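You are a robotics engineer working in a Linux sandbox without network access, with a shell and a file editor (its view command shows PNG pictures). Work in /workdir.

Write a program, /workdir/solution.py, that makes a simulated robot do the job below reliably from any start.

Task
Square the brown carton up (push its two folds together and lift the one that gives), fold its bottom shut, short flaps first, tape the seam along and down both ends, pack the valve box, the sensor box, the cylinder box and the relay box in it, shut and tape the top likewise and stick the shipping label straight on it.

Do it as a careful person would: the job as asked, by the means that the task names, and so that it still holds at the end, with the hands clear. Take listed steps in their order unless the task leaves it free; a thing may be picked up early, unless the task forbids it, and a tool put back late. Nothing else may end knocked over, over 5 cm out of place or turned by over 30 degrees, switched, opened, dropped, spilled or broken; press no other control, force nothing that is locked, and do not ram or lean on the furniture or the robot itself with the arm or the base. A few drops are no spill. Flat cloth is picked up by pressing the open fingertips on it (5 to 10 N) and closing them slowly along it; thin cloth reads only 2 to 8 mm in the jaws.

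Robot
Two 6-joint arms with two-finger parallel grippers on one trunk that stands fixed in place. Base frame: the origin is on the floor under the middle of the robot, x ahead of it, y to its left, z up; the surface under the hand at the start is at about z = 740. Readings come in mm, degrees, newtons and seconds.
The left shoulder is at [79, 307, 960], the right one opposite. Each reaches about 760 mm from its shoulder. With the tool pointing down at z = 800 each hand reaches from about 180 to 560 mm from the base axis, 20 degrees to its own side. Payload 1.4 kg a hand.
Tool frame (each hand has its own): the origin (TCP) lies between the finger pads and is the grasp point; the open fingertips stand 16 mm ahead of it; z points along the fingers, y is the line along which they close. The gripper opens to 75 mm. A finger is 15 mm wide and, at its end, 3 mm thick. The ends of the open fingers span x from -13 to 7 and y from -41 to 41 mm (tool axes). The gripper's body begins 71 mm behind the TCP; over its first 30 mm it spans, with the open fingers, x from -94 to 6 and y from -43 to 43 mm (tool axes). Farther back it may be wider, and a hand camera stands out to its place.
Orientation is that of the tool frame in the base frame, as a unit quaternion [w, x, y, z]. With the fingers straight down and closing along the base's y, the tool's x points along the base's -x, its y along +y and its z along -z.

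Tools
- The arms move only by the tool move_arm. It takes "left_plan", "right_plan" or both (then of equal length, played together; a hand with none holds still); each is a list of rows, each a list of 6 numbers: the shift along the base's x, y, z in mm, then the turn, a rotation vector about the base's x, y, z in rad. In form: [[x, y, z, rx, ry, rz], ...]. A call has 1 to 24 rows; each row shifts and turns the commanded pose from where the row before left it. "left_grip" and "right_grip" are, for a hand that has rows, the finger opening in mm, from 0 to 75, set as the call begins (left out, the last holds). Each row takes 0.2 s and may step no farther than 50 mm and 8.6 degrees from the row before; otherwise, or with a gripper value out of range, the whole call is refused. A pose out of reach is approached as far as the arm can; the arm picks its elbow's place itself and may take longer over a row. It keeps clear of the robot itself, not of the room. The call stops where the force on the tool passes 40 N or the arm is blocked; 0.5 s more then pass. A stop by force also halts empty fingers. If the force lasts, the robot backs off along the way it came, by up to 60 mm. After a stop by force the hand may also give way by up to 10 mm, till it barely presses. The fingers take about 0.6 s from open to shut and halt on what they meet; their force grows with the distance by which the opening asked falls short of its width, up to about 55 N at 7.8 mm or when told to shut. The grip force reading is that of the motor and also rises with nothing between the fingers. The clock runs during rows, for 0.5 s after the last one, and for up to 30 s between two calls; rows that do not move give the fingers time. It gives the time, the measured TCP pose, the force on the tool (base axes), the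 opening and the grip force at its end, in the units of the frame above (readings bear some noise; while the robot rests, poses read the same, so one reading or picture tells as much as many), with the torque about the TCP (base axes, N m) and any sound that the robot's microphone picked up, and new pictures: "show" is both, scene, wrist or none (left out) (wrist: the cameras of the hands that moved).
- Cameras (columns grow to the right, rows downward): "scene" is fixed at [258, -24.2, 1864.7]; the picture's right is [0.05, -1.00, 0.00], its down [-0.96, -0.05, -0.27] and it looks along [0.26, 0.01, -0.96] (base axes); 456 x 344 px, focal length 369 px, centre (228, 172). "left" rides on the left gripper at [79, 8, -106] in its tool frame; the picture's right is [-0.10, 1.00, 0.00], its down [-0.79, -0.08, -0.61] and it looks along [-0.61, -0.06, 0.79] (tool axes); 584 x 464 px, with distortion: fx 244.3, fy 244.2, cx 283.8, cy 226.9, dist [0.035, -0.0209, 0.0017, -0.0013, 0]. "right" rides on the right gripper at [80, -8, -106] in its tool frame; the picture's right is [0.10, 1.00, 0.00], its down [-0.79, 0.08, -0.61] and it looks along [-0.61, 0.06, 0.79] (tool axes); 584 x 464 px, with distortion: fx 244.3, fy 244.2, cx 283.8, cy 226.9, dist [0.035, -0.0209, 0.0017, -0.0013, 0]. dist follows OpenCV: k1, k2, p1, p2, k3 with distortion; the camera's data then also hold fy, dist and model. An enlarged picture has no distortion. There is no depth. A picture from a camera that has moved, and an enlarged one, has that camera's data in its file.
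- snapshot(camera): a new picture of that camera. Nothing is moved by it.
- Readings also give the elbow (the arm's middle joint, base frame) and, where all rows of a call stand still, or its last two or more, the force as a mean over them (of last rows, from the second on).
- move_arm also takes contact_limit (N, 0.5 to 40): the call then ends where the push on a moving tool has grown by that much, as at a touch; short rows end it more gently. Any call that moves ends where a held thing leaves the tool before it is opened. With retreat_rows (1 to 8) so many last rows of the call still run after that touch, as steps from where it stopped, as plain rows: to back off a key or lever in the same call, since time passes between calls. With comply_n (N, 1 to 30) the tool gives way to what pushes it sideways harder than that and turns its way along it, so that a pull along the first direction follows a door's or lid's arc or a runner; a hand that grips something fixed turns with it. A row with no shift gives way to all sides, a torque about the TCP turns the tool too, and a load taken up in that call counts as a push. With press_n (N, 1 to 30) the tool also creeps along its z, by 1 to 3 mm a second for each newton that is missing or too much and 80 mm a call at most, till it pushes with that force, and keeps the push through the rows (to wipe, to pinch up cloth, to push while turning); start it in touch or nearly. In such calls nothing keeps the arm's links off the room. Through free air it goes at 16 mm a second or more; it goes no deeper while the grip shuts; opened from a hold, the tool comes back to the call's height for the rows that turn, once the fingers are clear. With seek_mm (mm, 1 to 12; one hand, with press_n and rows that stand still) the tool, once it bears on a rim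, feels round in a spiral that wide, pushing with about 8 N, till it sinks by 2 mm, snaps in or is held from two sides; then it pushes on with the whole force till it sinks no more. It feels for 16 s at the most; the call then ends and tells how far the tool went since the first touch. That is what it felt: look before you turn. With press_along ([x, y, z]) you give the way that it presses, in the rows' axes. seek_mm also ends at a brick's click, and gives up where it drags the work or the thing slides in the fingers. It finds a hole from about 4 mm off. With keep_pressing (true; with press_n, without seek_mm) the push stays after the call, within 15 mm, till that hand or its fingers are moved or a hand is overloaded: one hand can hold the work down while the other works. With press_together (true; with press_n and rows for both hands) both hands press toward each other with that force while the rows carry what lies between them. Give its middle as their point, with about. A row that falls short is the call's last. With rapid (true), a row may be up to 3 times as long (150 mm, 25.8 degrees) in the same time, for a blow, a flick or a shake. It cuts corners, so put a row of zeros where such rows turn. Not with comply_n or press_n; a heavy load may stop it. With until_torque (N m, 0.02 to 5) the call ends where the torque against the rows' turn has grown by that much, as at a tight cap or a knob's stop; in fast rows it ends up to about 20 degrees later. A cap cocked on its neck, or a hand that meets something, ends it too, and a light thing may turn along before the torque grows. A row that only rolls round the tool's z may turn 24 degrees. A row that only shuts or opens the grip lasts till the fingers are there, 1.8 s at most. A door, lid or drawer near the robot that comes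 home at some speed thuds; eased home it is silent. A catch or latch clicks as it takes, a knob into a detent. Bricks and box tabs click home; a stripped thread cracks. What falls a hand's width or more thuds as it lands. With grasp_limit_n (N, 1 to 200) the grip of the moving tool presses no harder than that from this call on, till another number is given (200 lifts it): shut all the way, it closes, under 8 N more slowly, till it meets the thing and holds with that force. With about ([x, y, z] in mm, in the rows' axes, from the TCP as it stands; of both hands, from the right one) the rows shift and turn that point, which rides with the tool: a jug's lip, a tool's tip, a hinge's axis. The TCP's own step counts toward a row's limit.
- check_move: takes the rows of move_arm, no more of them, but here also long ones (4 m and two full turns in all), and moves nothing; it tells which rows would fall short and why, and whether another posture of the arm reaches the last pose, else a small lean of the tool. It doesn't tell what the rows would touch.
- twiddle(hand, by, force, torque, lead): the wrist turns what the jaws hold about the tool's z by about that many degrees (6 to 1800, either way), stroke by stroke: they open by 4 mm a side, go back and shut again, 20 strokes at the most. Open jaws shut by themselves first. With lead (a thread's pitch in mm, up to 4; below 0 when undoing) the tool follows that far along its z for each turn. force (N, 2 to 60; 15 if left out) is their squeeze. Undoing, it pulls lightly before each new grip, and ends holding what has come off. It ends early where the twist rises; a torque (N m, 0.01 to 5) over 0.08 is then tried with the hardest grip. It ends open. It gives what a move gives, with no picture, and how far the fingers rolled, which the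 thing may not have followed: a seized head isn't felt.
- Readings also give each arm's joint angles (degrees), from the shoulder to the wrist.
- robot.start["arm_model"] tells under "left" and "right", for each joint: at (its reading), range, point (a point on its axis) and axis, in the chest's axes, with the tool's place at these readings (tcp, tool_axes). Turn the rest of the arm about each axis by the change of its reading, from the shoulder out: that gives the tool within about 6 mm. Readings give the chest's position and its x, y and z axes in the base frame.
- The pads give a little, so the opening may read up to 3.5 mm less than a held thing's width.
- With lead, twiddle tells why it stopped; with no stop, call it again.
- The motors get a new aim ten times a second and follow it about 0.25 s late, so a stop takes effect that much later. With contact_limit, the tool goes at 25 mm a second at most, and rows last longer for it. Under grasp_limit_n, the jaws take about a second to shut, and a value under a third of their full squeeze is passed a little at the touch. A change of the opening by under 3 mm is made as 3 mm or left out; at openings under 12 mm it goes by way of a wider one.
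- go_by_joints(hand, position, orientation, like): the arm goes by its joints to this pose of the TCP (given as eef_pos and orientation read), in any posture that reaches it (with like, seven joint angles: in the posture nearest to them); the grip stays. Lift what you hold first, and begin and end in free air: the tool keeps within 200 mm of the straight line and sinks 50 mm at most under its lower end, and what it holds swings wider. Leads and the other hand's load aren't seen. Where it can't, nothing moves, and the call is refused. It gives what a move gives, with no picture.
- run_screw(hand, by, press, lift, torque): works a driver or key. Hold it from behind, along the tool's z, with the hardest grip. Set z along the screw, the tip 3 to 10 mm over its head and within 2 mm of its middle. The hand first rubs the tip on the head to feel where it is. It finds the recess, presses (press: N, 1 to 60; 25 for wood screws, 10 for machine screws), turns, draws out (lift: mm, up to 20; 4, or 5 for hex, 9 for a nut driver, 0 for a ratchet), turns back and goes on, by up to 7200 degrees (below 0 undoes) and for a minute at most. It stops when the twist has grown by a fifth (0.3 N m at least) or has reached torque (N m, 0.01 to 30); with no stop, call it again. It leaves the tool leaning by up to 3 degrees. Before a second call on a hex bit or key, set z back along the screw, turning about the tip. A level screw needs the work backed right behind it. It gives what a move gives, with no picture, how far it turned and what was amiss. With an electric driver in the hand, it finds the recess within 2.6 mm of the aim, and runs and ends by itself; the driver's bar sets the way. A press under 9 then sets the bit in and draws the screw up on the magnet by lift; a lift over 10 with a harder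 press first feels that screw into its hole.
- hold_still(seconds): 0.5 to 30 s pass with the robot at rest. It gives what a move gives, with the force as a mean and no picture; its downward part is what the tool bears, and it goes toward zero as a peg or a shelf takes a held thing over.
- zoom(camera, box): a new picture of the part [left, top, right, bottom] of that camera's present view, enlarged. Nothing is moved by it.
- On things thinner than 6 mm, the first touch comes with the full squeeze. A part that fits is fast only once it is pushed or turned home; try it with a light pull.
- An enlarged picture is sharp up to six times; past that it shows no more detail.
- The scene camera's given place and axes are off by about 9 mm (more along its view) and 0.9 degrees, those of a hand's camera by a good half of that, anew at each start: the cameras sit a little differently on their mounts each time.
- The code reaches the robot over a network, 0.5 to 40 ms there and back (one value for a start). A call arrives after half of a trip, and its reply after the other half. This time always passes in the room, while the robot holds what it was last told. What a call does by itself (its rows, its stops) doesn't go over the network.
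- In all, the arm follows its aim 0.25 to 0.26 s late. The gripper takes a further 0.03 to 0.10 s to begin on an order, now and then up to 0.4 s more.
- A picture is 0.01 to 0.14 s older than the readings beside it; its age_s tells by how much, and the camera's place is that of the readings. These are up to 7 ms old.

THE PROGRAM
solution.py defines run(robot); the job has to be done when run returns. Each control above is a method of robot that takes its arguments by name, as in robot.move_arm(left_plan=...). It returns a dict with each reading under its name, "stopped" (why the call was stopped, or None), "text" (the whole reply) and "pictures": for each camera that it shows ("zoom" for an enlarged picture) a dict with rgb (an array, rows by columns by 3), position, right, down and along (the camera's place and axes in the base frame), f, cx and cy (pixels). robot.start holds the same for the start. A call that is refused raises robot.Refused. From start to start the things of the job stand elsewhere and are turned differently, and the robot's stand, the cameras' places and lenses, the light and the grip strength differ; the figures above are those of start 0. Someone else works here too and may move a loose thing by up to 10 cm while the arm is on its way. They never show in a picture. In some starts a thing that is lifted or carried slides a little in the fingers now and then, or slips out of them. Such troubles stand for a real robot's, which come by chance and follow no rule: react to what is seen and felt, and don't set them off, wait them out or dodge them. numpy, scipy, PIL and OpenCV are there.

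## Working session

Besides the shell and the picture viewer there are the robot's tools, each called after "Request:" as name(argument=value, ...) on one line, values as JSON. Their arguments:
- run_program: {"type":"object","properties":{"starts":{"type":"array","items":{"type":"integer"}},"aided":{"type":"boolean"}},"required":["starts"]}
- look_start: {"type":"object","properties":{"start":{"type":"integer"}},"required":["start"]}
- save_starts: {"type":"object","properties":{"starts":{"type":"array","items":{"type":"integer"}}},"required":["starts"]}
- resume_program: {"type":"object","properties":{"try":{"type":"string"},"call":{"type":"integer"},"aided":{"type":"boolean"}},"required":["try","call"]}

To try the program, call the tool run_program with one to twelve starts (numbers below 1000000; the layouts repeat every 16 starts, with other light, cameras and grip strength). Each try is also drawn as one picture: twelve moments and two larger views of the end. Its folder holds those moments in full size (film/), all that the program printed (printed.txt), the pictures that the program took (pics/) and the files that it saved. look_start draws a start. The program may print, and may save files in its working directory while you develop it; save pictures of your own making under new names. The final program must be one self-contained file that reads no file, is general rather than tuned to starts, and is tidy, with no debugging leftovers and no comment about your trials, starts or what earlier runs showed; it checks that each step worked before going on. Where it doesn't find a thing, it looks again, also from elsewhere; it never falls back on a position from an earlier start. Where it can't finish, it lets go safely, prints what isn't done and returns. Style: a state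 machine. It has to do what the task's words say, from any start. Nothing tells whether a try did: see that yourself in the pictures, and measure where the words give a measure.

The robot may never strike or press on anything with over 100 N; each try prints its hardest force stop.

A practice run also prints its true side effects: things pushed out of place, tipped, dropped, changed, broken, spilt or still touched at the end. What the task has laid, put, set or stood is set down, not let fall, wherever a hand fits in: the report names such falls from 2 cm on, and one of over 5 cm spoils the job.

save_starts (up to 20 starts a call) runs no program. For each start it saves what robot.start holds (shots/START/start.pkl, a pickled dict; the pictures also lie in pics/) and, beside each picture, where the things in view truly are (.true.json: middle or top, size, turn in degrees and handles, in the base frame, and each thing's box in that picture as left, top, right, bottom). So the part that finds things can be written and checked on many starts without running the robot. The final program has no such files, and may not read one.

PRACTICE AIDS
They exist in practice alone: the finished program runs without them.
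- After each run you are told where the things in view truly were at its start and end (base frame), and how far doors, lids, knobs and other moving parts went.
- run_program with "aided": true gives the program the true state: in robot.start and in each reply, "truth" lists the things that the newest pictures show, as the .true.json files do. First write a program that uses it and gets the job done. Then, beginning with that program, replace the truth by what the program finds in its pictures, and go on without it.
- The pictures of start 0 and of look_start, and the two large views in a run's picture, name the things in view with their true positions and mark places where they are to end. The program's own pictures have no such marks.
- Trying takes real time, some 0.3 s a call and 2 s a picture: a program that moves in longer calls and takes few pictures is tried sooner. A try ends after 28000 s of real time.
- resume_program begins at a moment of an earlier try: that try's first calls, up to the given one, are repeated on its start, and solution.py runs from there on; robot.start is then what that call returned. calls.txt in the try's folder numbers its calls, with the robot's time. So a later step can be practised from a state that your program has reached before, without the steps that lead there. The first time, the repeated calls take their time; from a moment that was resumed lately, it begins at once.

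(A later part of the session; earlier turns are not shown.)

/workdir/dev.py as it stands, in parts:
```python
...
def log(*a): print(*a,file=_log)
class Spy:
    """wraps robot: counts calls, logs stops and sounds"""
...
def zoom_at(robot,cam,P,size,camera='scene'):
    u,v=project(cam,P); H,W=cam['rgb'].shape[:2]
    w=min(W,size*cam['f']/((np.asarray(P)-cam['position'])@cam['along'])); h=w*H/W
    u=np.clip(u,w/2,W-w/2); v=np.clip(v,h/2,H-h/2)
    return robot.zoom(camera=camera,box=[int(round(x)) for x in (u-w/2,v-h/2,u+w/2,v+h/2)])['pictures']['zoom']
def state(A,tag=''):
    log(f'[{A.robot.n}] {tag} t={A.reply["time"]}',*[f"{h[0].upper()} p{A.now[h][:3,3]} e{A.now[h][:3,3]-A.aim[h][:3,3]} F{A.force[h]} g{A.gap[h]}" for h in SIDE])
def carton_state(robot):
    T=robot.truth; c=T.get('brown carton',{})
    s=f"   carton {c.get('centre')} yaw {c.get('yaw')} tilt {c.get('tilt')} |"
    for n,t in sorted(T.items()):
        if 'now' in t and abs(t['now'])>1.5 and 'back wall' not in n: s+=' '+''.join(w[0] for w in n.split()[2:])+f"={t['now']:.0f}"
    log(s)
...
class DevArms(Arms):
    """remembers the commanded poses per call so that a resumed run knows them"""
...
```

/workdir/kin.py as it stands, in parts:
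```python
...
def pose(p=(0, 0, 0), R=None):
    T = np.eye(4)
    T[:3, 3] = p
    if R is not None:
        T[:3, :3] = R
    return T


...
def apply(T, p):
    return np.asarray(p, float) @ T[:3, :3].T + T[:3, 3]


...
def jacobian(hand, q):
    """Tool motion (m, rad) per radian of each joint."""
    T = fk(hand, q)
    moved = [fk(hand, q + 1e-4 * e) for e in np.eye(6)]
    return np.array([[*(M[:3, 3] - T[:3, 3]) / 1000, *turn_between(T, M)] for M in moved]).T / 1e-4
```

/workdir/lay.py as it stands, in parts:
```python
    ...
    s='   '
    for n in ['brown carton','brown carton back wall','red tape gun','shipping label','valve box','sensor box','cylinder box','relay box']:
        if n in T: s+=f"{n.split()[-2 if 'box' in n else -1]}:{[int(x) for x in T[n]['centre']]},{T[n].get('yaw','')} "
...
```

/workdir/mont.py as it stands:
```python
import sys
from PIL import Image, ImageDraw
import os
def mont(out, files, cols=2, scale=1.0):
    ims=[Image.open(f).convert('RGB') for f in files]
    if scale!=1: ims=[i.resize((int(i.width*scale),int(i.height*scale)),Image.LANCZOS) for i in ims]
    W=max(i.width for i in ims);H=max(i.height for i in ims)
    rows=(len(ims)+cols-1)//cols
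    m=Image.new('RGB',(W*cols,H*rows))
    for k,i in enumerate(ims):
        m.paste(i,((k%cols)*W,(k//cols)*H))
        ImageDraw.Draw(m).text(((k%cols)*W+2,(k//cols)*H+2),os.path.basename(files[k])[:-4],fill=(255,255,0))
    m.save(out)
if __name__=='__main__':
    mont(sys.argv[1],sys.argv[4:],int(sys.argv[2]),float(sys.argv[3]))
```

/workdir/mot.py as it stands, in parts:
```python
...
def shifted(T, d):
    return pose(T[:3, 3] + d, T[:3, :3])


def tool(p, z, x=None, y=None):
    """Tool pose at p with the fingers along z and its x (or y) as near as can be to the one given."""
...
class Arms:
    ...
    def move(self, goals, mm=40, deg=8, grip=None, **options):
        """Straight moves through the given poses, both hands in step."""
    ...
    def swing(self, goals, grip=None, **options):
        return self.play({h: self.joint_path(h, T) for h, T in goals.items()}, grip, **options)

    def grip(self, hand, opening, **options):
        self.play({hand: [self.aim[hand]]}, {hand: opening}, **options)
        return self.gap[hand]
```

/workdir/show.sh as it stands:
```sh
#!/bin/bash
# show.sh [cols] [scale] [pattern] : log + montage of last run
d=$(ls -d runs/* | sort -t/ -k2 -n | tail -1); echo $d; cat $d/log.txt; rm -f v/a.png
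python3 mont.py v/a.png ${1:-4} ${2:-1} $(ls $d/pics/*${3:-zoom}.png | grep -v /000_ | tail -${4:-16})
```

View /workdir/v/a.png

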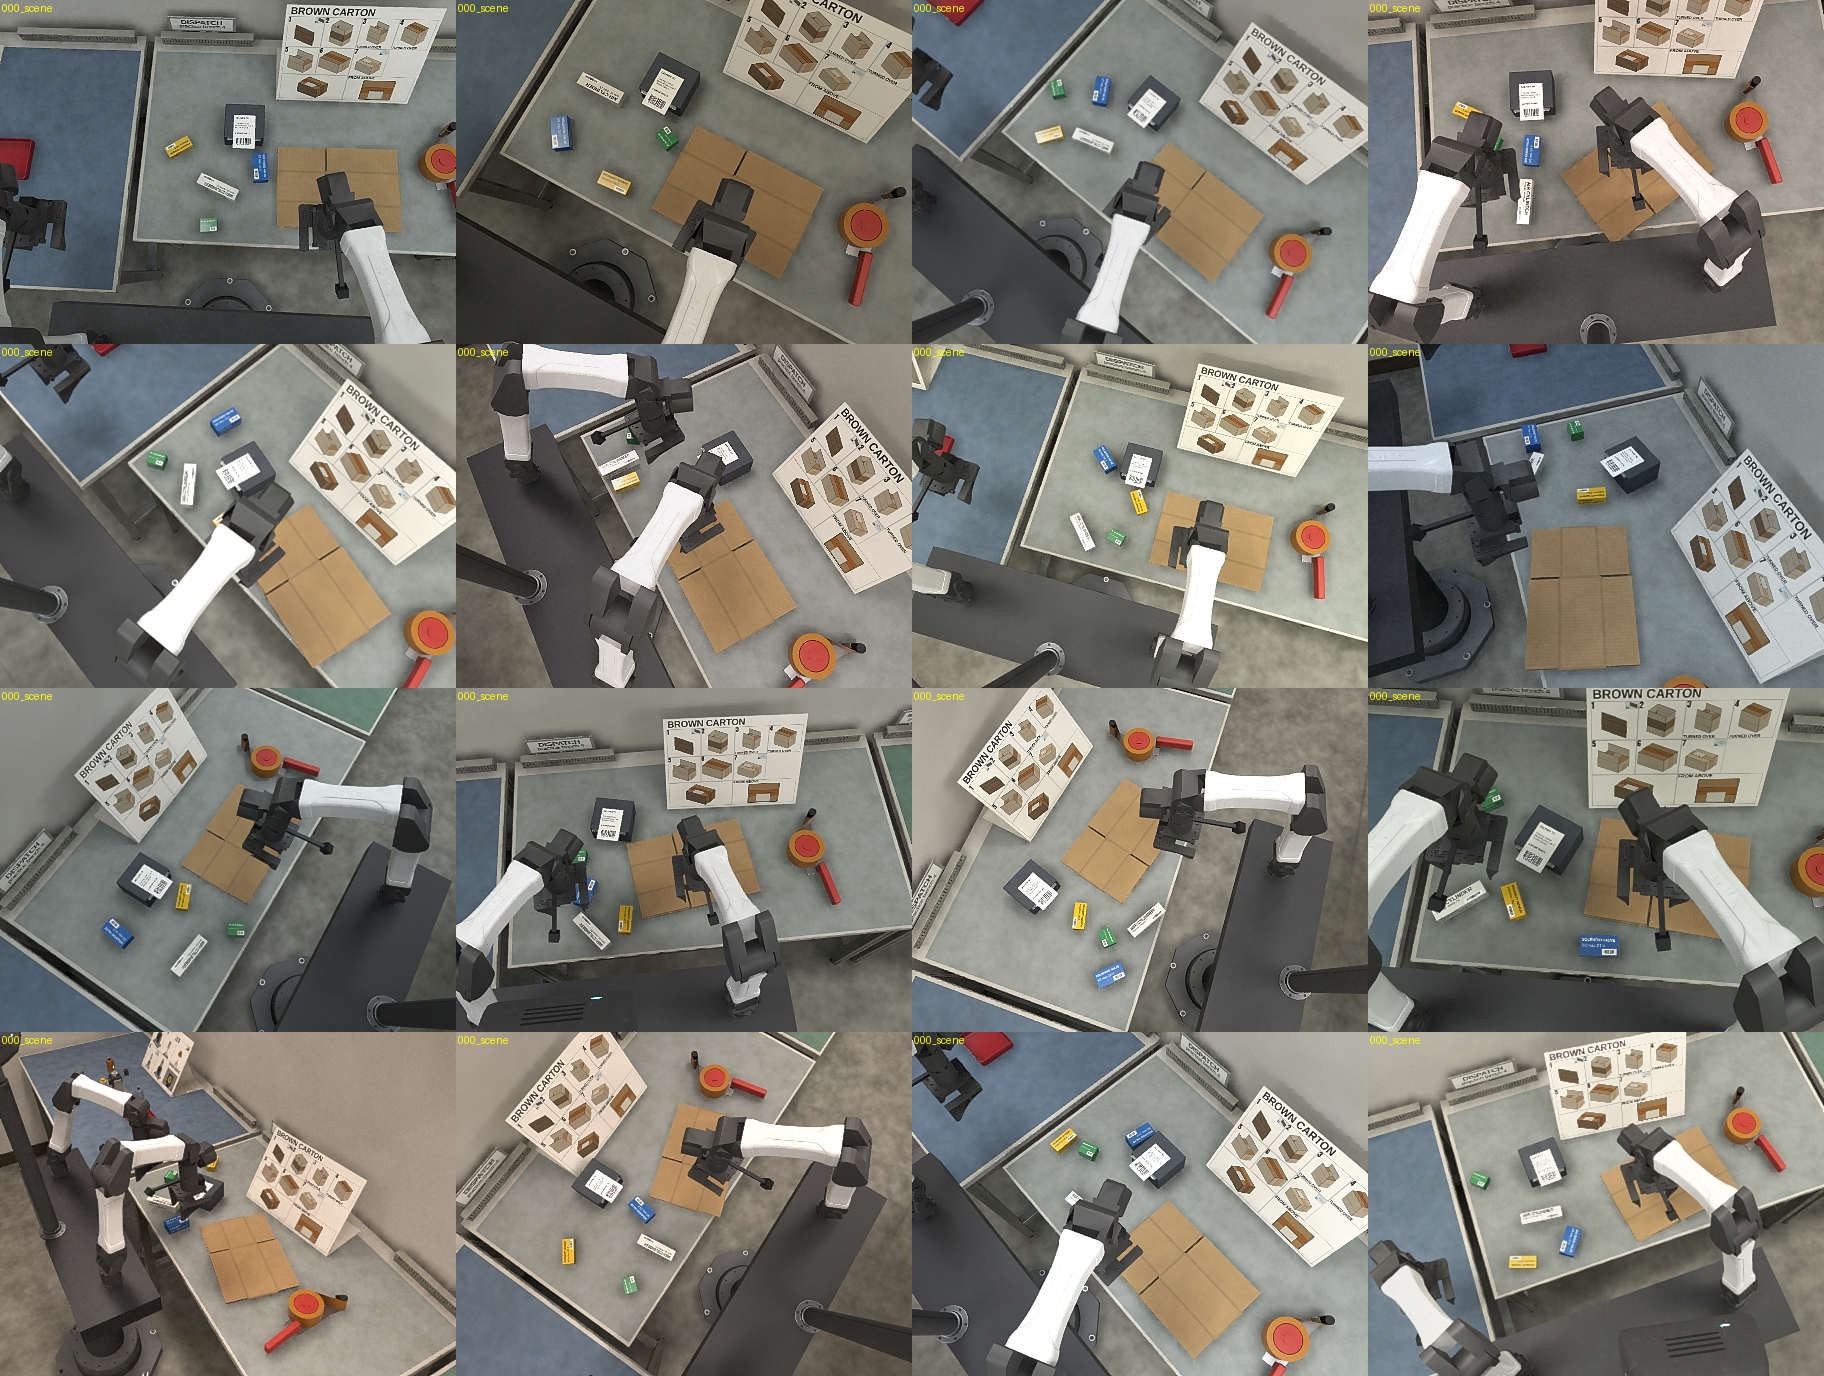

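```bash
cd /workdir && cat >> dev.py <<'E'
FRICTION=vec(.6,.9,.9,.12,.1,.1)
def torques(h,q,loads):
    """joint torques with which the tool exerts forces F at base points P"""
    p=fk(h,q)[:3,3]; W=np.zeros(6)
    for F,P in loads: W+=np.r_[F,np.cross((P-p)/1000,F)]
    return jacobian(h,q).T@W
def pushing(h,T,*loads):
    q=ik(h,T)[0]
    return fk(h,q+torques(h,q,loads)/K)
def exerted(A,h,P,*known):
    q=A.q[h]; tau=K*(ik(h,A.aim[h])[0]-q)-torques(h,q,known)
    M=np.array([torques(h,q,[(e,P)]) for e in np.eye(3)]).T
    return np.linalg.lstsq(M/FRICTION[:,None],tau/FRICTION,rcond=None)[0]
ROLLER=vec(141,-50,0)
def gun_pose(p,d,th):
    x=-(np.cos(th)*d+np.sin(th)*UP)
    return tool(p,np.cross(UP,d),x=x)@pose(-ROLLER)
def hold(a,x=-62): return tool(vec(x,-17,-4),vec(np.sin(a),0,-np.cos(a)),x=vec(1,0,0))
E
cat > solution.py <<'E'
import sys; sys.path.insert(0,'/workdir')
from dev import *
def run(robot):
    robot=Spy(robot); A=DevArms(robot); cam=robot.snapshot(camera='scene')['pictures']['scene']
    G=pose(vec(469,-496,769),rz(np.radians(10)))
    H=hold(np.radians(15)); T=G@H
    T=pose(T[:3,3]-vec(0,0,4),rz(np.radians(14))@T[:3,:3])
    if ik('right',T)[1]<0: T=pose(T[:3,3],rz(np.radians(-28))@T[:3,:3])
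    log(np.degrees(ik('right',T)[0]),T)
    A.swing({'right':shifted(T,vec(0,0,90)),'left':tool(vec(300,400,1000),-UP,x=vec(-1,0,0))},grip={'right':70})
    A.move({'right':T},mm=20); state(A)
    A.grip('right',0); state(A); log(robot.truth['red tape gun'])
    A.move({'right':shifted(T,vec(0,0,200))},mm=25); state(A); log(robot.truth['red tape gun'],A.now['right']@inv(H))
    d=rz(np.radians(115))[:,0]; P0=vec(490,-320,752+13)
    def cmd(p,th,F=vec(0,0,0)):
        Gp=gun_pose(p,d,np.radians(th))
        return pushing('right',Gp@H,(3.6*UP,apply(Gp,vec(15,0,0))),(F,p))
    def rep(tag):
        Gn=A.now['right']@inv(H); p=apply(Gn,ROLLER); F=exerted(A,'right',p,(3.6*UP,apply(Gn,vec(15,0,0))))
        B=np.array([d,np.cross(UP,d),UP])
        log(f'[{robot.n}]',tag,'roller',B@(p-P0),'F',B@F,'read',-B@A.force['right'],'th',np.degrees(np.arcsin(-Gn[2,0])).round(1),'cant',np.degrees(np.arcsin(Gn[2,2])).round(1),robot.truth['brown carton']['centre'],'gunerr',vec(*robot.truth['red tape gun']['centre'])-Gn[:3,3],robot.truth['red tape gun']['tilt'])
    A.swing({'right':cmd(P0+vec(0,0,120),50)}); rep('above')
    A.move({'right':cmd(P0+vec(0,0,25),50)},mm=20); rep('near')
    A.move({'right':cmd(P0,50,-3*UP)},mm=10); rep('3N')
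    for s,f in ((20,3),(40,3),(40,6),(60,6),(80,6),(120,6)):
        A.move({'right':cmd(P0+s*d,50,-f*UP)},mm=10); rep(f'{s} {f}N')
    zoom_at(robot,cam,P0+60*d,300)
    for s,z,th in ((130,20,50),(150,40,50),(170,50,50)):
        A.move({'right':cmd(P0+s*d+z*UP,th)},mm=10); rep(f'{s} {z} {th}')
    zoom_at(robot,cam,P0+90*d,300)
E
```

```text
(no output)
```

Request:
run_program(starts=[5], aided=true)

```text
start 5: the program ran to its end; ended at 30 s after 20 calls; force stops 0; side effects: pk gun is still touched; picture: runs/020_start5/film.png
truly, at the start (base frame, mm): brown carton middle [420.0, -105.0, 742.0], turned -90.0 degrees; valve box middle [462.0, 112.0, 758.0], turned 30.0 degrees; brown carton inside top [375.0, -105.0, 818.0], turned -90.0 degrees; sensor box middle [295.0, 196.0, 754.0], turned 174.0 degrees; cylinder box middle [303.0, 260.0, 756.0], turned 0.0 degrees; relay box middle [389.0, 335.0, 757.0], turned -121.0 degrees; shipping label middle [565.0, 110.0, 815.0], turned -90.0 degrees; brown carton left bottom flap middle [335.0, -70.0, 748.0], turned to 0.0 degrees (shut 90.0, open 0.0); brown carton front bottom flap middle [331.0, -105.0, 742.0], turned to 0.0 degrees (shut 90.0, open 0.0); brown carton left wall middle [420.0, -70.0, 748.0], turned to 2.0 degrees (shut 90.0, open 0.0); brown carton back bottom flap middle [331.0, -255.0, 751.0], turned to 0.0 degrees (shut 90.0, open 0.0); brown carton left top flap middle [505.0, -70.0, 748.0], turned to 0.0 degrees (shut 90.0, open 0.0); brown carton front top flap middle [509.0, -105.0, 742.0], turned to 0.0 degrees (shut 90.0, open 0.0); brown carton back wall middle [420.0, -255.0, 751.0], turned to 178.0 degrees (shut 90.0, open 0.0); label feeder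 middle [596.0, 110.0, 777.0], turned -90.0 degrees; brown carton back top flap middle [509.0, -255.0, 751.0], turned to 0.0 degrees (shut 90.0, open 0.0)
truly, at the end (base frame, mm): brown carton middle [420.0, -105.0, 742.0], turned -90.0 degrees; valve box middle [462.0, 112.0, 758.0], turned 30.0 degrees; brown carton inside top [375.0, -105.0, 818.0], turned -90.0 degrees; sensor box middle [295.0, 196.0, 754.0], turned 174.0 degrees; cylinder box middle [303.0, 260.0, 756.0], turned 0.0 degrees; relay box middle [389.0, 335.0, 757.0], turned -121.0 degrees; shipping label middle [565.0, 110.0, 815.0], turned -90.0 degrees; red tape gun middle [407.0, -115.0, 948.0], turned -57.0 degrees; brown carton left wall middle [420.0, -70.0, 748.0], turned to 2.0 degrees (shut 90.0, open 0.0); brown carton left bottom flap middle [335.0, -70.0, 748.0], turned to 0.0 degrees (shut 90.0, open 0.0); brown carton front bottom flap middle [331.0, -105.0, 742.0], turned to -0.0 degrees (shut 90.0, open 0.0); brown carton left top flap middle [505.0, -70.0, 748.0], turned to 0.0 degrees (shut 90.0, open 0.0); brown carton front top flap middle [509.0, -105.0, 742.0], turned to 0.0 degrees (shut 90.0, open 0.0); brown carton back wall middle [420.0, -255.0, 751.0], turned to 178.0 degrees (shut 90.0, open 0.0); brown carton back bottom flap middle [331.0, -255.0, 751.0], turned to 0.0 degrees (shut 90.0, open 0.0); brown carton back top flap middle [509.0, -255.0, 751.0], turned to 0.4 degrees (shut 90.0, open 0.0)
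truly, parts that move: brown carton left bottom flap turns from 90 (shut) to 0 (open) degrees: 0 at the start, 0 to 0 on the way, 0 at the end; brown carton front bottom flap turns from 90 (shut) to 0 (open) degrees: 0 at the start, 0 to 0 on the way, -0 at the end; brown carton left wall turns from 90 (shut) to 0 (open) degrees: 2 at the start, 2 to 2 on the way, 2 at the end; brown carton back bottom flap turns from 90 (shut) to 0 (open) degrees: 0 at the start, 0 to 0 on the way, 0 at the end; brown carton left top flap turns from 90 (shut) to 0 (open) degrees: 0 at the start, 0 to 0 on the way, 0 at the end; brown carton front top flap turns from 90 (shut) to 0 (open) degrees: 0 at the start, 0 to 0 on the way, 0 at the end; brown carton back wall turns from 90 (shut) to 0 (open) degrees: 178 at the start, 178 to 178 on the way, 178 at the end; brown carton back top flap turns from 90 (shut) to 0 (open) degrees: 0 at the start, 0 to 0.4 on the way, 0.4 at the end
```

```bash
cd /workdir && ./show.sh 2 1.4 zoom 4
```

```text
runs/020_start5
   [1] snapshot: taken
[-43.4  40.  108.8  25.4  76.2 113.3] [[   0.9    0.4    0.2  410.9]
 [   0.4   -0.9    0.1 -523.5]
 [   0.3    0.    -1.   761. ]
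 [   0.     0.     0.     1. ]]
[3]  t=6.1 L p[305.8 401.  997.8] e[ 5.8  1.  -2.2] F[4.4 1.1 0.8] g75.0 R p[ 412.4 -525.8  766.8] e[ 1.5 -2.3  5.8] F[-1.   2.1  3.2] g70.1
[4]  t=7.7 L p[305.7 400.9 997.8] e[ 5.7  0.9 -2.2] F[3.9 1.9 0.5] g75.0 R p[ 414.4 -529.3  766.6] e[ 3.5 -5.8  5.6] F[0.6 1.1 2.3] g21.8
{'name': 'red tape gun', 'centre': [458.0, -482.0, 769.0], 'size': [307.0, 125.0, 58.0], 'yaw': 27.0, 'tilt': 0, 'foot_top_z': [740.0, 798.0], 'handles': [[382.0, -539.0, 769.0]]}
[5]  t=9.8 L p[305.6 400.9 997.8] e[ 5.6  0.9 -2.2] F[2.8 0.9 0.9] g75.0 R p[ 401.8 -523.1  936.4] e[ -9.1   0.4 -24.6] F[-0.7  0.7 -7.8] g21.8
{'name': 'red tape gun', 'centre': [443.0, -477.0, 935.0], 'size': [307.0, 125.0, 58.0], 'yaw': 27.0, 'tilt': 6, 'foot_top_z': [891.0, 979.0], 'handles': [[368.0, -534.0, 941.0]]} [[   0.9   -0.4    0.1  452.1]
 [   0.4    0.9   -0.  -482.9]
 [  -0.1    0.     1.   936.9]
 [   0.     0.     0.     1. ]]
[7] above roller [  4.2   3.5 109.1] F [0.7 1.1 2.1] read [2.3 3.1 0. ] th 51.2 cant 1.6 [420.0, -105.0, 742.0] gunerr [8.4 5.3 1.7] 91
[8] near roller [ 4.4  3.8 20.9] F [-1.4 -1.5 -0.8] read [-0.6 -1.1 -0.1] th 51.0 cant 0.8 [420.0, -105.0, 742.0] gunerr [9.5 6.5 1. ] 92
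[9] 3N roller [ 5.4  7.1 -8.7] F [-0.5 -0.4 -2.2] read [-1.4  0.5 -5.9] th 51.4 cant 1.6 [420.0, -105.0, 746.0] gunerr [10.9  7.3  2.3] 91
[10] 20 3N roller [21.7  6.  -8.2] F [1.8 1.8 0.3] read [0.8 1.  0.2] th 50.6 cant 1.6 [420.0, -105.0, 746.0] gunerr [10.7  5.2  2.6] 91
[11] 40 3N roller [38.4  7.4 -8.1] F [3.2 3.2 1.9] read [0.9 2.9 2.1] th 49.8 cant 2.0 [420.0, -105.0, 746.0] gunerr [12.   4.6  2.1] 91
[12] 40 6N roller [40.4  8.6 -9.7] F [ 1.5  1.3 -3.4] read [ 1.5  2.5 -2.1] th 50.2 cant 1.9 [420.0, -105.0, 746.0] gunerr [12.4  5.   3.4] 91
[13] 60 6N roller [57.8 11.1 -9.3] F [ 1.3  1.  -3.7] read [2.4 0.6 0.5] th 49.9 cant 2.1 [420.0, -105.0, 746.0] gunerr [12.5  4.4  4.3] 91
[14] 80 6N roller [77.3 12.1 -9.1] F [ 0.8  0.6 -4.4] read [ 2.6 -2.7  0.6] th 49.8 cant 1.9 [420.0, -105.0, 746.0] gunerr [12.5  4.2  4.2] 91
[15] 120 6N roller [113.9  13.2  -8.6] F [ 1.2  1.  -4. ] read [ 3.6 -4.3 -2. ] th 49.4 cant 1.9 [420.0, -105.0, 744.0] gunerr [12.4  3.6  4.1] 91
[17] 130 20 50 roller [127.3   8.2   7.3] F [3.1 3.6 4.6] read [ 1.3 -0.7  9.2] th 49.3 cant 2.2 [420.0, -105.0, 742.0] gunerr [11.8  5.3  2.2] 90
[18] 150 40 50 roller [147.3   5.1  28.9] F [3.3 4.3 5. ] read [0.1 2.1 8.5] th 49.3 cant 1.8 [420.0, -105.0, 742.0] gunerr [11.4  5.3  2.5] 91
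[19] 170 50 50 roller [167.1   5.   40.4] F [2.3 3.1 3.4] read [1.4 0.6 7. ] th 49.2 cant 1.4 [420.0, -105.0, 742.0] gunerr [12.4  5.3  3.2] 91
```

View /workdir/v/a.png

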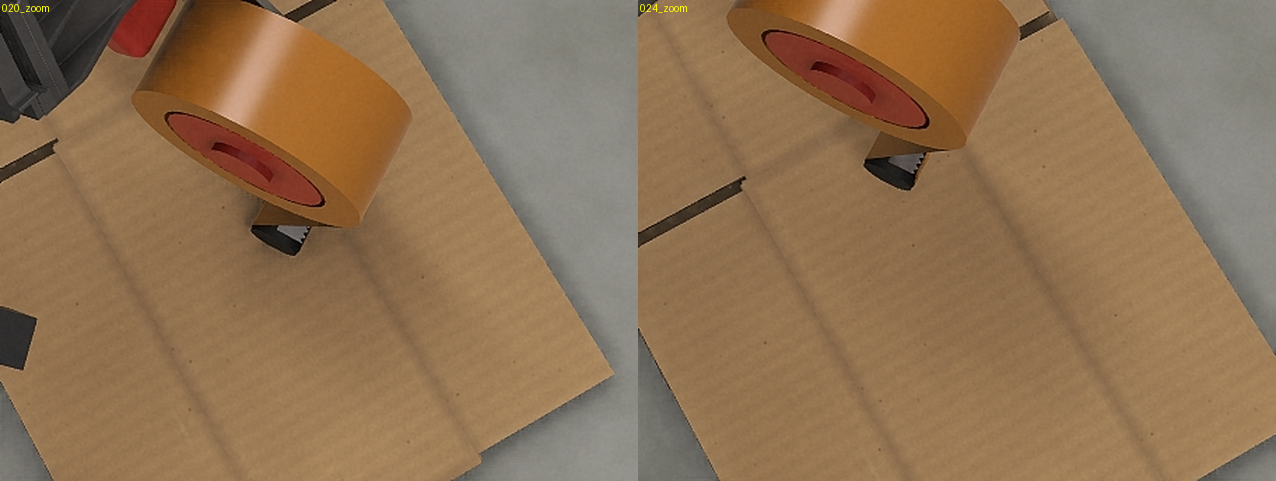

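```bash
cd /workdir && cat > solution.py <<'E'
import sys; sys.path.insert(0,'/workdir')
from dev import *
def run(robot):
    robot=Spy(robot); A=DevArms(robot); cam=robot.snapshot(camera='scene')['pictures']['scene']
    H=hold(np.radians(15))
    d=rz(np.radians(115))[:,0]; P0=vec(490,-320,752+13)
    def cmd(p,th,F=vec(0,0,0)):
        Gp=gun_pose(p,d,np.radians(th))
        return pushing('right',Gp@H,(4.5*UP,apply(Gp,vec(15,0,0))),(F,p))
    def rep(tag):
        Gn=A.now['right']@inv(H); p=apply(Gn,ROLLER); F=exerted(A,'right',p,(4.5*UP,apply(Gn,vec(15,0,0))))
        B=np.array([d,np.cross(UP,d),UP])
        log(f'[{robot.n}]',tag,'roller',B@(p-P0),'F',B@F,'read',-B@A.force['right'],'th',np.degrees(np.arcsin(-Gn[2,0])).round(1),'cant',np.degrees(np.arcsin(Gn[2,2])).round(1),robot.truth['brown carton']['centre'],'gunerr',vec(*robot.truth['red tape gun']['centre'])-Gn[:3,3],robot.truth['red tape gun']['tilt'])
    P0=P0-8*UP
    for s,f in ((0,8),(20,8),(40,8),(40,13),(60,13),(80,13),(80,20),(100,20),(130,20)):
        A.move({'right':cmd(P0+s*d,50,-f*UP)},mm=10); rep(f'{s} {f}N')
    zoom_at(robot,cam,P0+60*d,300)
    for s,z,th in ((140,20,50),(160,40,50),(180,50,50)):
        A.move({'right':cmd(P0+s*d+z*UP,th)},mm=10); rep(f'{s} {z} {th}')
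    zoom_at(robot,cam,P0+90*d,300)
E
```

```text
(no output)
```

Request:
resume_program(try="020_start5", call=8, aided=true)

```text
start 5: the program ran to its end; ended at 36 s after 15 calls; force stops 0; side effects: pk gun is still touched; picture: runs/021_start5/film.png
truly, at the start (base frame, mm): brown carton middle [420.0, -105.0, 742.0], turned -90.0 degrees; valve box middle [462.0, 112.0, 758.0], turned 30.0 degrees; brown carton inside top [375.0, -105.0, 818.0], turned -90.0 degrees; sensor box middle [295.0, 196.0, 754.0], turned 174.0 degrees; cylinder box middle [303.0, 260.0, 756.0], turned 0.0 degrees; relay box middle [389.0, 335.0, 757.0], turned -121.0 degrees; shipping label middle [565.0, 110.0, 815.0], turned -90.0 degrees; brown carton left bottom flap middle [335.0, -70.0, 748.0], turned to 0.0 degrees (shut 90.0, open 0.0); brown carton front bottom flap middle [331.0, -105.0, 742.0], turned to 0.0 degrees (shut 90.0, open 0.0); brown carton left wall middle [420.0, -70.0, 748.0], turned to 2.0 degrees (shut 90.0, open 0.0); brown carton back bottom flap middle [331.0, -255.0, 751.0], turned to 0.0 degrees (shut 90.0, open 0.0); brown carton left top flap middle [505.0, -70.0, 748.0], turned to 0.0 degrees (shut 90.0, open 0.0); brown carton front top flap middle [509.0, -105.0, 742.0], turned to 0.0 degrees (shut 90.0, open 0.0); brown carton back wall middle [420.0, -255.0, 751.0], turned to 178.0 degrees (shut 90.0, open 0.0); label feeder middle [596.0, 110.0, 777.0], turned -90.0 degrees; brown carton back top flap middle [509.0, -255.0, 751.0], turned to 0.0 degrees (shut 90.0, open 0.0)
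truly, at the end (base frame, mm): brown carton middle [420.0, -105.0, 742.0], turned -90.0 degrees; valve box middle [462.0, 112.0, 758.0], turned 30.0 degrees; brown carton inside top [375.0, -105.0, 818.0], turned -90.0 degrees; sensor box middle [295.0, 196.0, 754.0], turned 174.0 degrees; cylinder box middle [303.0, 260.0, 756.0], turned 0.0 degrees; relay box middle [389.0, 335.0, 757.0], turned -121.0 degrees; shipping label middle [565.0, 110.0, 815.0], turned -90.0 degrees; red tape gun middle [403.0, -106.0, 946.0], turned -56.0 degrees; brown carton left bottom flap middle [335.0, -70.0, 748.0], turned to 0.0 degrees (shut 90.0, open 0.0); brown carton left wall middle [420.0, -70.0, 748.0], turned to 2.0 degrees (shut 90.0, open 0.0); brown carton front bottom flap middle [331.0, -105.0, 742.0], turned to -0.0 degrees (shut 90.0, open 0.0); brown carton left top flap middle [505.0, -70.0, 748.0], turned to 0.0 degrees (shut 90.0, open 0.0); brown carton front top flap middle [509.0, -105.0, 742.0], turned to 0.0 degrees (shut 90.0, open 0.0); brown carton back wall middle [420.0, -255.0, 751.0], turned to 178.0 degrees (shut 90.0, open 0.0); brown carton back bottom flap middle [331.0, -255.0, 751.0], turned to 0.0 degrees (shut 90.0, open 0.0); brown carton back top flap middle [509.0, -255.0, 751.0], turned to 0.3 degrees (shut 90.0, open 0.0)
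truly, parts that move: brown carton left bottom flap turns from 90 (shut) to 0 (open) degrees: 0 at the start, 0 to 0 on the way, 0 at the end; brown carton front bottom flap turns from 90 (shut) to 0 (open) degrees: 0 at the start, 0 to 0 on the way, -0 at the end; brown carton left wall turns from 90 (shut) to 0 (open) degrees: 2 at the start, 2 to 2 on the way, 2 at the end; brown carton back bottom flap turns from 90 (shut) to 0 (open) degrees: 0 at the start, 0 to 0 on the way, 0 at the end; brown carton left top flap turns from 90 (shut) to 0 (open) degrees: 0 at the start, 0 to 0 on the way, 0 at the end; brown carton front top flap turns from 90 (shut) to 0 (open) degrees: 0 at the start, 0 to 0 on the way, 0 at the end; brown carton back wall turns from 90 (shut) to 0 (open) degrees: 178 at the start, 178 to 178 on the way, 178 at the end; brown carton back top flap turns from 90 (shut) to 0 (open) degrees: 0 at the start, 0 to 0.4 on the way, 0.3 at the end
```

```bash
cd /workdir && ./show.sh 2 1.4 zoom 4
```

```text
runs/021_start5
resumed 0.6999999999998749 /workdir/runs/020_start5/aims.pkl
   [1] snapshot: taken
[2] 0 8N roller [ 4.8  3.4 -3.5] F [ -3.   -3.3 -11.4] read [ 0.2  2.2 -3. ] th 51.2 cant 0.4 [420.0, -105.0, 746.0] gunerr [11.6  4.8  5.3] 93
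[3] 20 8N roller [18.5  4.4 -3.2] F [ 0.6  0.3 -6.9] read [ 1.6  1.8 -3.2] th 50.2 cant 0.8 [420.0, -105.0, 746.0] gunerr [12.3  4.2  4.8] 92
[4] 40 8N roller [33.5  5.5 -2.9] F [ 3.2  2.9 -3.8] read [ 1.8  2.  -2. ] th 49.4 cant 1.1 [420.0, -105.0, 746.0] gunerr [12.1  4.   4.3] 92
[5] 40 13N roller [37.4  8.2 -5.6] F [  0.4   0.1 -12.5] read [ 1.9 -2.  -5.2] th 49.7 cant 1.4 [420.0, -105.0, 746.0] gunerr [13.1  2.9  6.8] 92
[6] 60 13N roller [50.7 13.1 -5.4] F [  1.8   1.2 -11. ] read [ 3.1  0.4 -4.5] th 48.8 cant 2.0 [420.0, -105.0, 746.0] gunerr [13.3  3.1  6.4] 91
[7] 80 13N roller [68.1 16.3 -5.2] F [  1.    0.1 -12.4] read [ 3.4 -1.5 -4.8] th 48.3 cant 2.3 [420.0, -105.0, 746.0] gunerr [13.9  2.4  6.7] 91
[8] 80 20N roller [ 72.9  18.8 -11.5] F [ -0.1  -0.2 -19.9] read [ -0.1  -1.3 -14.3] th 49.3 cant 2.8 [420.0, -105.0, 746.0] gunerr [15.2  2.8 11.1] 90
[9] 100 20N roller [ 85.   23.4 -12.5] F [  2.7   2.5 -16.2] read [  4.2  -1.4 -10.6] th 48.5 cant 3.4 [420.0, -105.0, 746.0] gunerr [16.3  1.4 11.9] 90
[10] 130 20N roller [107.   28.8 -11.3] F [  1.    0.7 -18.8] read [  3.9  -1.1 -10.2] th 47.0 cant 3.9 [420.0, -105.0, 746.0] gunerr [15.9  0.8 10.2] 89
[12] 140 20 50 roller [138.4   7.8  12.2] F [0.3 0.  1.2] read [0.1 0.2 7.7] th 50.0 cant 1.3 [420.0, -105.0, 742.0] gunerr [12.4  5.   2.6] 91
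[13] 160 40 50 roller [158.3   2.8  34.9] F [1.4 1.9 2.3] read [ 0.1  0.5 10.4] th 49.8 cant 0.8 [420.0, -105.0, 742.0] gunerr [11.4  5.2  3.1] 92
[14] 180 50 50 roller [176.6   2.8  45.8] F [1.6 2.2 2. ] read [0.7 2.9 7.3] th 49.2 cant 0.8 [420.0, -105.0, 742.0] gunerr [11.7  5.4  3.8] 92
```

View /workdir/v/a.png

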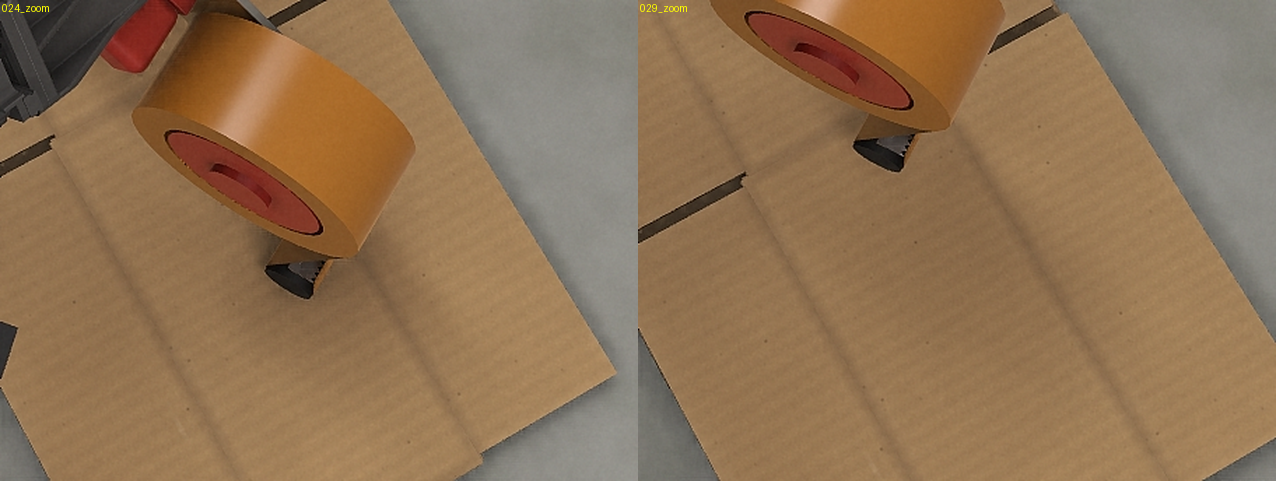

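```bash
cd /workdir && cat > solution.py <<'E'
import sys; sys.path.insert(0,'/workdir')
from dev import *
def run(robot):
    robot=Spy(robot); A=DevArms(robot); cam=robot.snapshot(camera='scene')['pictures']['scene']
    H=hold(np.radians(15))
    def cmd(p,th,F=vec(0,0,0)):
        Gp=gun_pose(p,d,np.radians(th))
        return pushing('right',Gp@H,(4.5*UP,apply(Gp,vec(15,0,0))),(F,p))
    def rep(tag):
        Gn=A.now['right']@inv(H); p=apply(Gn,ROLLER); F=exerted(A,'right',p,(4.5*UP,apply(Gn,vec(15,0,0))))
        B=np.array([d,np.cross(UP,d),UP])
        log(f'[{robot.n}]',tag,'roller',B@(p-P0),'F',B@F,'th',np.degrees(np.arcsin(-Gn[2,0])).round(1),'cant',np.degrees(np.arcsin(Gn[2,2])).round(1),robot.truth['brown carton']['centre'],robot.truth['red tape gun']['tilt'])
    for yaw,P0 in ((170,vec(435,-90,757)),(100,vec(530,-340,757))):
        d=rz(np.radians(yaw))[:,0]
        A.swing({'right':cmd(P0+60*UP,50)})
        for s,f in ((0,10),(20,10),(40,10),(70,10),(100,10)):
            A.swing({'right':cmd(P0+s*d,50,-f*UP)}); rep(f'{s} {f}N')
        for s,z,th in ((110,20,50),(120,60,50)):
            A.swing({'right':cmd(P0+s*d+z*UP,th)}); rep(f'{s} {z} {th}')
        zoom_at(robot,cam,P0+90*d,400)
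E
```

```text
(no output)
```

Request:
resume_program(try="020_start5", call=7, aided=true)

```text
start 5: the program ran to its end; ended at 34 s after 19 calls; force stops 0; side effects: pk gun is still touched; picture: runs/022_start5/film.png
truly, at the start (base frame, mm): brown carton middle [420.0, -105.0, 742.0], turned -90.0 degrees; valve box middle [462.0, 112.0, 758.0], turned 30.0 degrees; brown carton inside top [375.0, -105.0, 818.0], turned -90.0 degrees; sensor box middle [295.0, 196.0, 754.0], turned 174.0 degrees; cylinder box middle [303.0, 260.0, 756.0], turned 0.0 degrees; relay box middle [389.0, 335.0, 757.0], turned -121.0 degrees; shipping label middle [565.0, 110.0, 815.0], turned -90.0 degrees; brown carton left bottom flap middle [335.0, -70.0, 748.0], turned to 0.0 degrees (shut 90.0, open 0.0); brown carton front bottom flap middle [331.0, -105.0, 742.0], turned to 0.0 degrees (shut 90.0, open 0.0); brown carton left wall middle [420.0, -70.0, 748.0], turned to 2.0 degrees (shut 90.0, open 0.0); brown carton back bottom flap middle [331.0, -255.0, 751.0], turned to 0.0 degrees (shut 90.0, open 0.0); brown carton left top flap middle [505.0, -70.0, 748.0], turned to 0.0 degrees (shut 90.0, open 0.0); brown carton front top flap middle [509.0, -105.0, 742.0], turned to 0.0 degrees (shut 90.0, open 0.0); brown carton back wall middle [420.0, -255.0, 751.0], turned to 178.0 degrees (shut 90.0, open 0.0); label feeder middle [596.0, 110.0, 777.0], turned -90.0 degrees; brown carton back top flap middle [509.0, -255.0, 751.0], turned to 0.0 degrees (shut 90.0, open 0.0)
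truly, at the end (base frame, mm): brown carton middle [415.0, -100.0, 742.0], turned -107.0 degrees; valve box middle [462.0, 112.0, 758.0], turned 30.0 degrees; brown carton inside top [373.0, -87.0, 819.0], turned -107.0 degrees; sensor box middle [295.0, 196.0, 754.0], turned 174.0 degrees; cylinder box middle [303.0, 260.0, 756.0], turned 0.0 degrees; relay box middle [389.0, 335.0, 757.0], turned -121.0 degrees; shipping label middle [565.0, 110.0, 815.0], turned -90.0 degrees; red tape gun middle [513.0, -166.0, 950.0], turned -72.0 degrees; brown carton left top flap middle [507.0, -91.0, 748.0], turned to 0.0 degrees (shut 90.0, open 0.0); brown carton front top flap middle [500.0, -126.0, 742.0], turned to 0.0 degrees (shut 90.0, open 0.0); brown carton left wall middle [426.0, -66.0, 748.0], turned to 2.0 degrees (shut 90.0, open 0.0); brown carton back top flap middle [457.0, -269.0, 751.0], turned to 0.5 degrees (shut 90.0, open 0.0); brown carton left bottom flap middle [344.0, -42.0, 748.0], turned to 0.4 degrees (shut 90.0, open 0.0); brown carton back wall middle [372.0, -243.0, 751.0], turned to 178.0 degrees (shut 90.0, open 0.0); brown carton front bottom flap middle [330.0, -74.0, 742.0], turned to -0.0 degrees (shut 90.0, open 0.0); label feeder middle [596.0, 110.0, 777.0], turned -90.0 degrees
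truly, parts that move: brown carton left bottom flap turns from 90 (shut) to 0 (open) degrees: 0 at the start, 0 to 0.4 on the way, 0.4 at the end; brown carton front bottom flap turns from 90 (shut) to 0 (open) degrees: 0 at the start, 0 to 0 on the way, -0 at the end; brown carton left wall turns from 90 (shut) to 0 (open) degrees: 2 at the start, 2 to 2 on the way, 2 at the end; brown carton back bottom flap turns from 90 (shut) to 0 (open) degrees: 0 at the start, 0 to 0 on the way, 0 at the end; brown carton left top flap turns from 90 (shut) to 0 (open) degrees: 0 at the start, 0 to 0 on the way, 0 at the end; brown carton front top flap turns from 90 (shut) to 0 (open) degrees: 0 at the start, 0 to 0 on the way, 0 at the end; brown carton back wall turns from 90 (shut) to 0 (open) degrees: 178 at the start, 178 to 178 on the way, 178 at the end; brown carton back top flap turns from 90 (shut) to 0 (open) degrees: 0 at the start, 0 to 0.5 on the way, 0.5 at the end
```

```bash
cd /workdir && ./show.sh 2 1.4 zoom 4
```

```text
runs/022_start5
resumed 0.39999999999994884 /workdir/runs/020_start5/aims.pkl
   [1] snapshot: taken
[3] 0 10N roller [ 8.6  0.4 -3.3] F [ -4.4  -3.9 -15. ] th 52.2 cant -0.2 [420.0, -105.0, 742.0] 94
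[4] 20 10N roller [21.3  0.4 -2.8] F [ 0.2  0.9 -9.5] th 50.9 cant -0.2 [420.0, -105.0, 742.0] 94
[5] 40 10N roller [38.3  2.3 -2.7] F [ 4.   4.  -4.6] th 50.2 cant 0.3 [420.0, -105.0, 742.0] 93
[6] 70 10N roller [68.   2.9 -2.7] F [ 7.   7.  -0.4] th 50.0 cant 0.8 [420.0, -105.0, 742.0] 92
   [7] move_arm: right hand out of reach, approached as far as the arm can: row 1 (row 1: joint 3 at its end (1 is at the shoulder); short by 27.0 mm and 2.0 degrees)
[7] 100 10N roller [68.6  2.5 -2.6] F [-1.9 -1.6 -6.3] th 50.0 cant 0.8 [420.0, -105.0, 742.0] 92
[8] 110 20 50 roller [146.7  15.1   1.1] F [-22.6 -27.1 -31.9] th 56.5 cant 1.2 [420.0, -105.0, 742.0] 92
[9] 120 60 50 roller [182.1  54.8  -3.1] F [-14.8 -18.3 -21.4] th 60.3 cant 8.2 [420.0, -105.0, 742.0] 85
   [12] move_arm: stopped in row 4 (right hand): the arm was blocked; the commanded pose is now the measured one
[12] 0 10N roller [ 21.3 -21.5 -10. ] F [-0.2 -0.2 -4.5] th 61.2 cant -4.9 [437.0, -106.0, 742.0] 99
[13] 20 10N roller [ 32.6   4.7 -13.7] F [-0.4  1.  -7.4] th 52.9 cant 1.1 [433.0, -105.0, 742.0] 92
[14] 40 10N roller [ 44.3   9.8 -14.2] F [ 0.7  1.5 -6.3] th 51.9 cant 1.9 [429.0, -104.0, 742.0] 91
[15] 70 10N roller [ 68.4  14.6 -15. ] F [ 0.8  0.9 -7.1] th 50.3 cant 2.8 [423.0, -103.0, 742.0] 90
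[16] 100 10N roller [ 95.9  13.6 -14.8] F [ 1.2  1.5 -6.5] th 49.8 cant 2.8 [418.0, -101.0, 742.0] 90
[17] 110 20 50 roller [109.1   6.1   8.6] F [1.5 1.6 3.2] th 49.7 cant 2.1 [415.0, -100.0, 742.0] 90
[18] 120 60 50 roller [123.    3.6  50.6] F [0.5 0.7 2.4] th 50.2 cant 1.6 [415.0, -100.0, 742.0] 91
```

View /workdir/v/a.png

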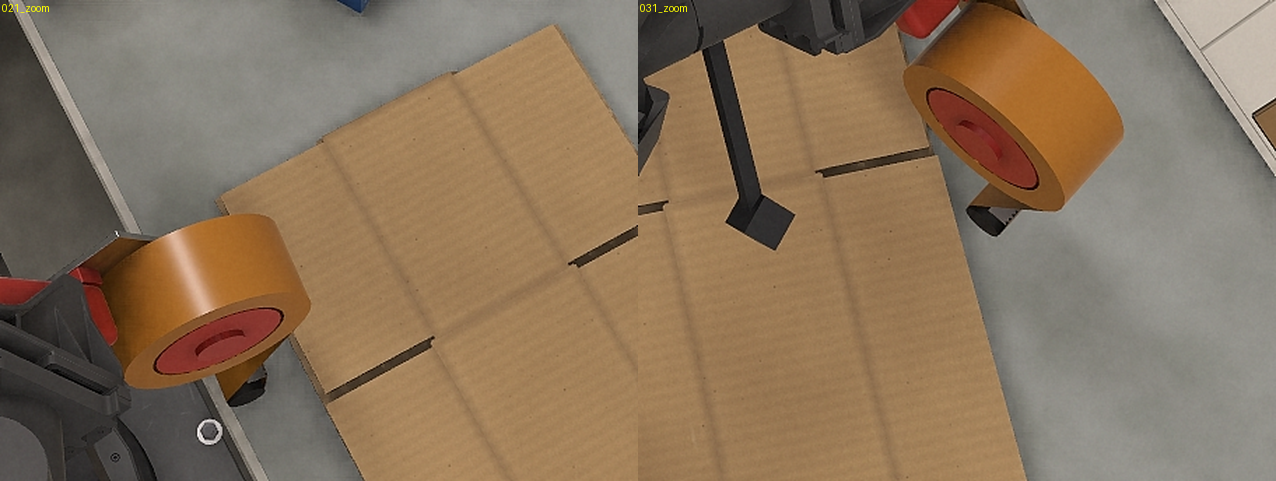

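```bash
cd /workdir
python3 - <<'E'
import json
for c in ('scene','right'):
  d=json.load(open(f'/workdir/shots/5/pics/000_{c}.true.json'))
  print({k:v for k,v in d.items() if k!='things'})
  for t in d['things']:
    if 'carton' in t['name'] or 'label' in t['name'] or 'valve' in t['name']: print(t)
  break
E
```

```text
{'time_s': 0.0}
{'name': 'brown carton', 'centre': [420.0, -105.0, 742.0], 'size': [220.0, 101.0, 4.0], 'yaw': -90.0, 'tilt': 0, 'foot_top_z': [740.0, 743.0]}
{'name': 'valve box', 'centre': [462.0, 112.0, 758.0], 'size': [85.0, 45.0, 36.0], 'yaw': 30.0, 'tilt': 0, 'foot_top_z': [740.0, 776.0]}
{'name': 'brown carton inside', 'top': [375.0, -105.0, 818.0], 'size': [208.0, 138.0], 'yaw': -90.0}
{'name': 'shipping label', 'centre': [565.0, 110.0, 815.0], 'size': [64.0, 104.0, 0.0], 'yaw': -90.0, 'tilt': 0, 'foot_top_z': [814.0, 816.0], 'box': [241, 98, 282, 121]}
{'name': 'brown carton left bottom flap', 'centre': [335.0, -70.0, 748.0], 'handles': [[305.0, -94.0, 749.0]], 'moves': 'turns', 'axis': [0.0, -1.0, 0.03], 'pivot': [373.0, -70.0, 748.0], 'now': 0.0, 'shut_open': [90.0, 0.0], 'box': [212, 197, 246, 235]}
{'name': 'brown carton front bottom flap', 'centre': [331.0, -105.0, 742.0], 'handles': [[301.0, -69.0, 742.0]], 'moves': 'turns', 'axis': [0.0, 1.0, 0.0], 'pivot': [369.0, -105.0, 742.0], 'now': 0.0, 'shut_open': [90.0, 0.0], 'box': [211, 215, 245, 256]}
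{'name': 'brown carton left wall', 'centre': [420.0, -70.0, 748.0], 'moves': 'turns', 'axis': [-1.0, 0.0, 0.0], 'pivot': [420.0, -145.0, 749.0], 'now': 2.0, 'shut_open': [90.0, 0.0], 'box': [237, 178, 275, 223]}
{'name': 'brown carton back bottom flap', 'centre': [331.0, -255.0, 751.0], 'handles': [[301.0, -291.0, 751.0]], 'moves': 'turns', 'axis': [0.0, -1.0, 0.0], 'pivot': [369.0, -255.0, 751.0], 'now': 0.0, 'shut_open': [90.0, 0.0], 'box': [223, 225, 285, 310]}
{'name': 'brown carton left top flap', 'centre': [505.0, -70.0, 748.0], 'handles': [[535.0, -70.0, 748.0]], 'moves': 'turns', 'axis': [0.0, 1.0, -0.03], 'pivot': [467.0, -70.0, 748.0], 'now': 0.0, 'shut_open': [90.0, 0.0], 'box': [257, 155, 297, 207]}
{'name': 'brown carton front top flap', 'centre': [509.0, -105.0, 742.0], 'handles': [[539.0, -105.0, 742.0]], 'moves': 'turns', 'axis': [0.0, -1.0, 0.0], 'pivot': [471.0, -105.0, 742.0], 'now': 0.0, 'shut_open': [90.0, 0.0], 'box': [272, 155, 298, 208]}
{'name': 'brown carton back wall', 'centre': [420.0, -255.0, 751.0], 'moves': 'turns', 'axis': [-1.0, 0.0, 0.0], 'pivot': [420.0, -365.0, 749.0], 'now': 178.0, 'shut_open': [90.0, 0.0], 'box': [245, 207, 318, 297]}
{'name': 'label feeder', 'centre': [596.0, 110.0, 777.0], 'size': [120.0, 118.0, 75.0], 'yaw': -90.0, 'tilt': 0, 'foot_top_z': [740.0, 815.0], 'box': [245, 86, 298, 142]}
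{'name': 'brown carton back top flap', 'centre': [509.0, -255.0, 751.0], 'handles': [[539.0, -255.0, 751.0]], 'moves': 'turns', 'axis': [0.0, 1.0, 0.0], 'pivot': [471.0, -255.0, 751.0], 'now': 0.0, 'shut_open': [90.0, 0.0], 'box': [277, 196, 341, 276]}
```

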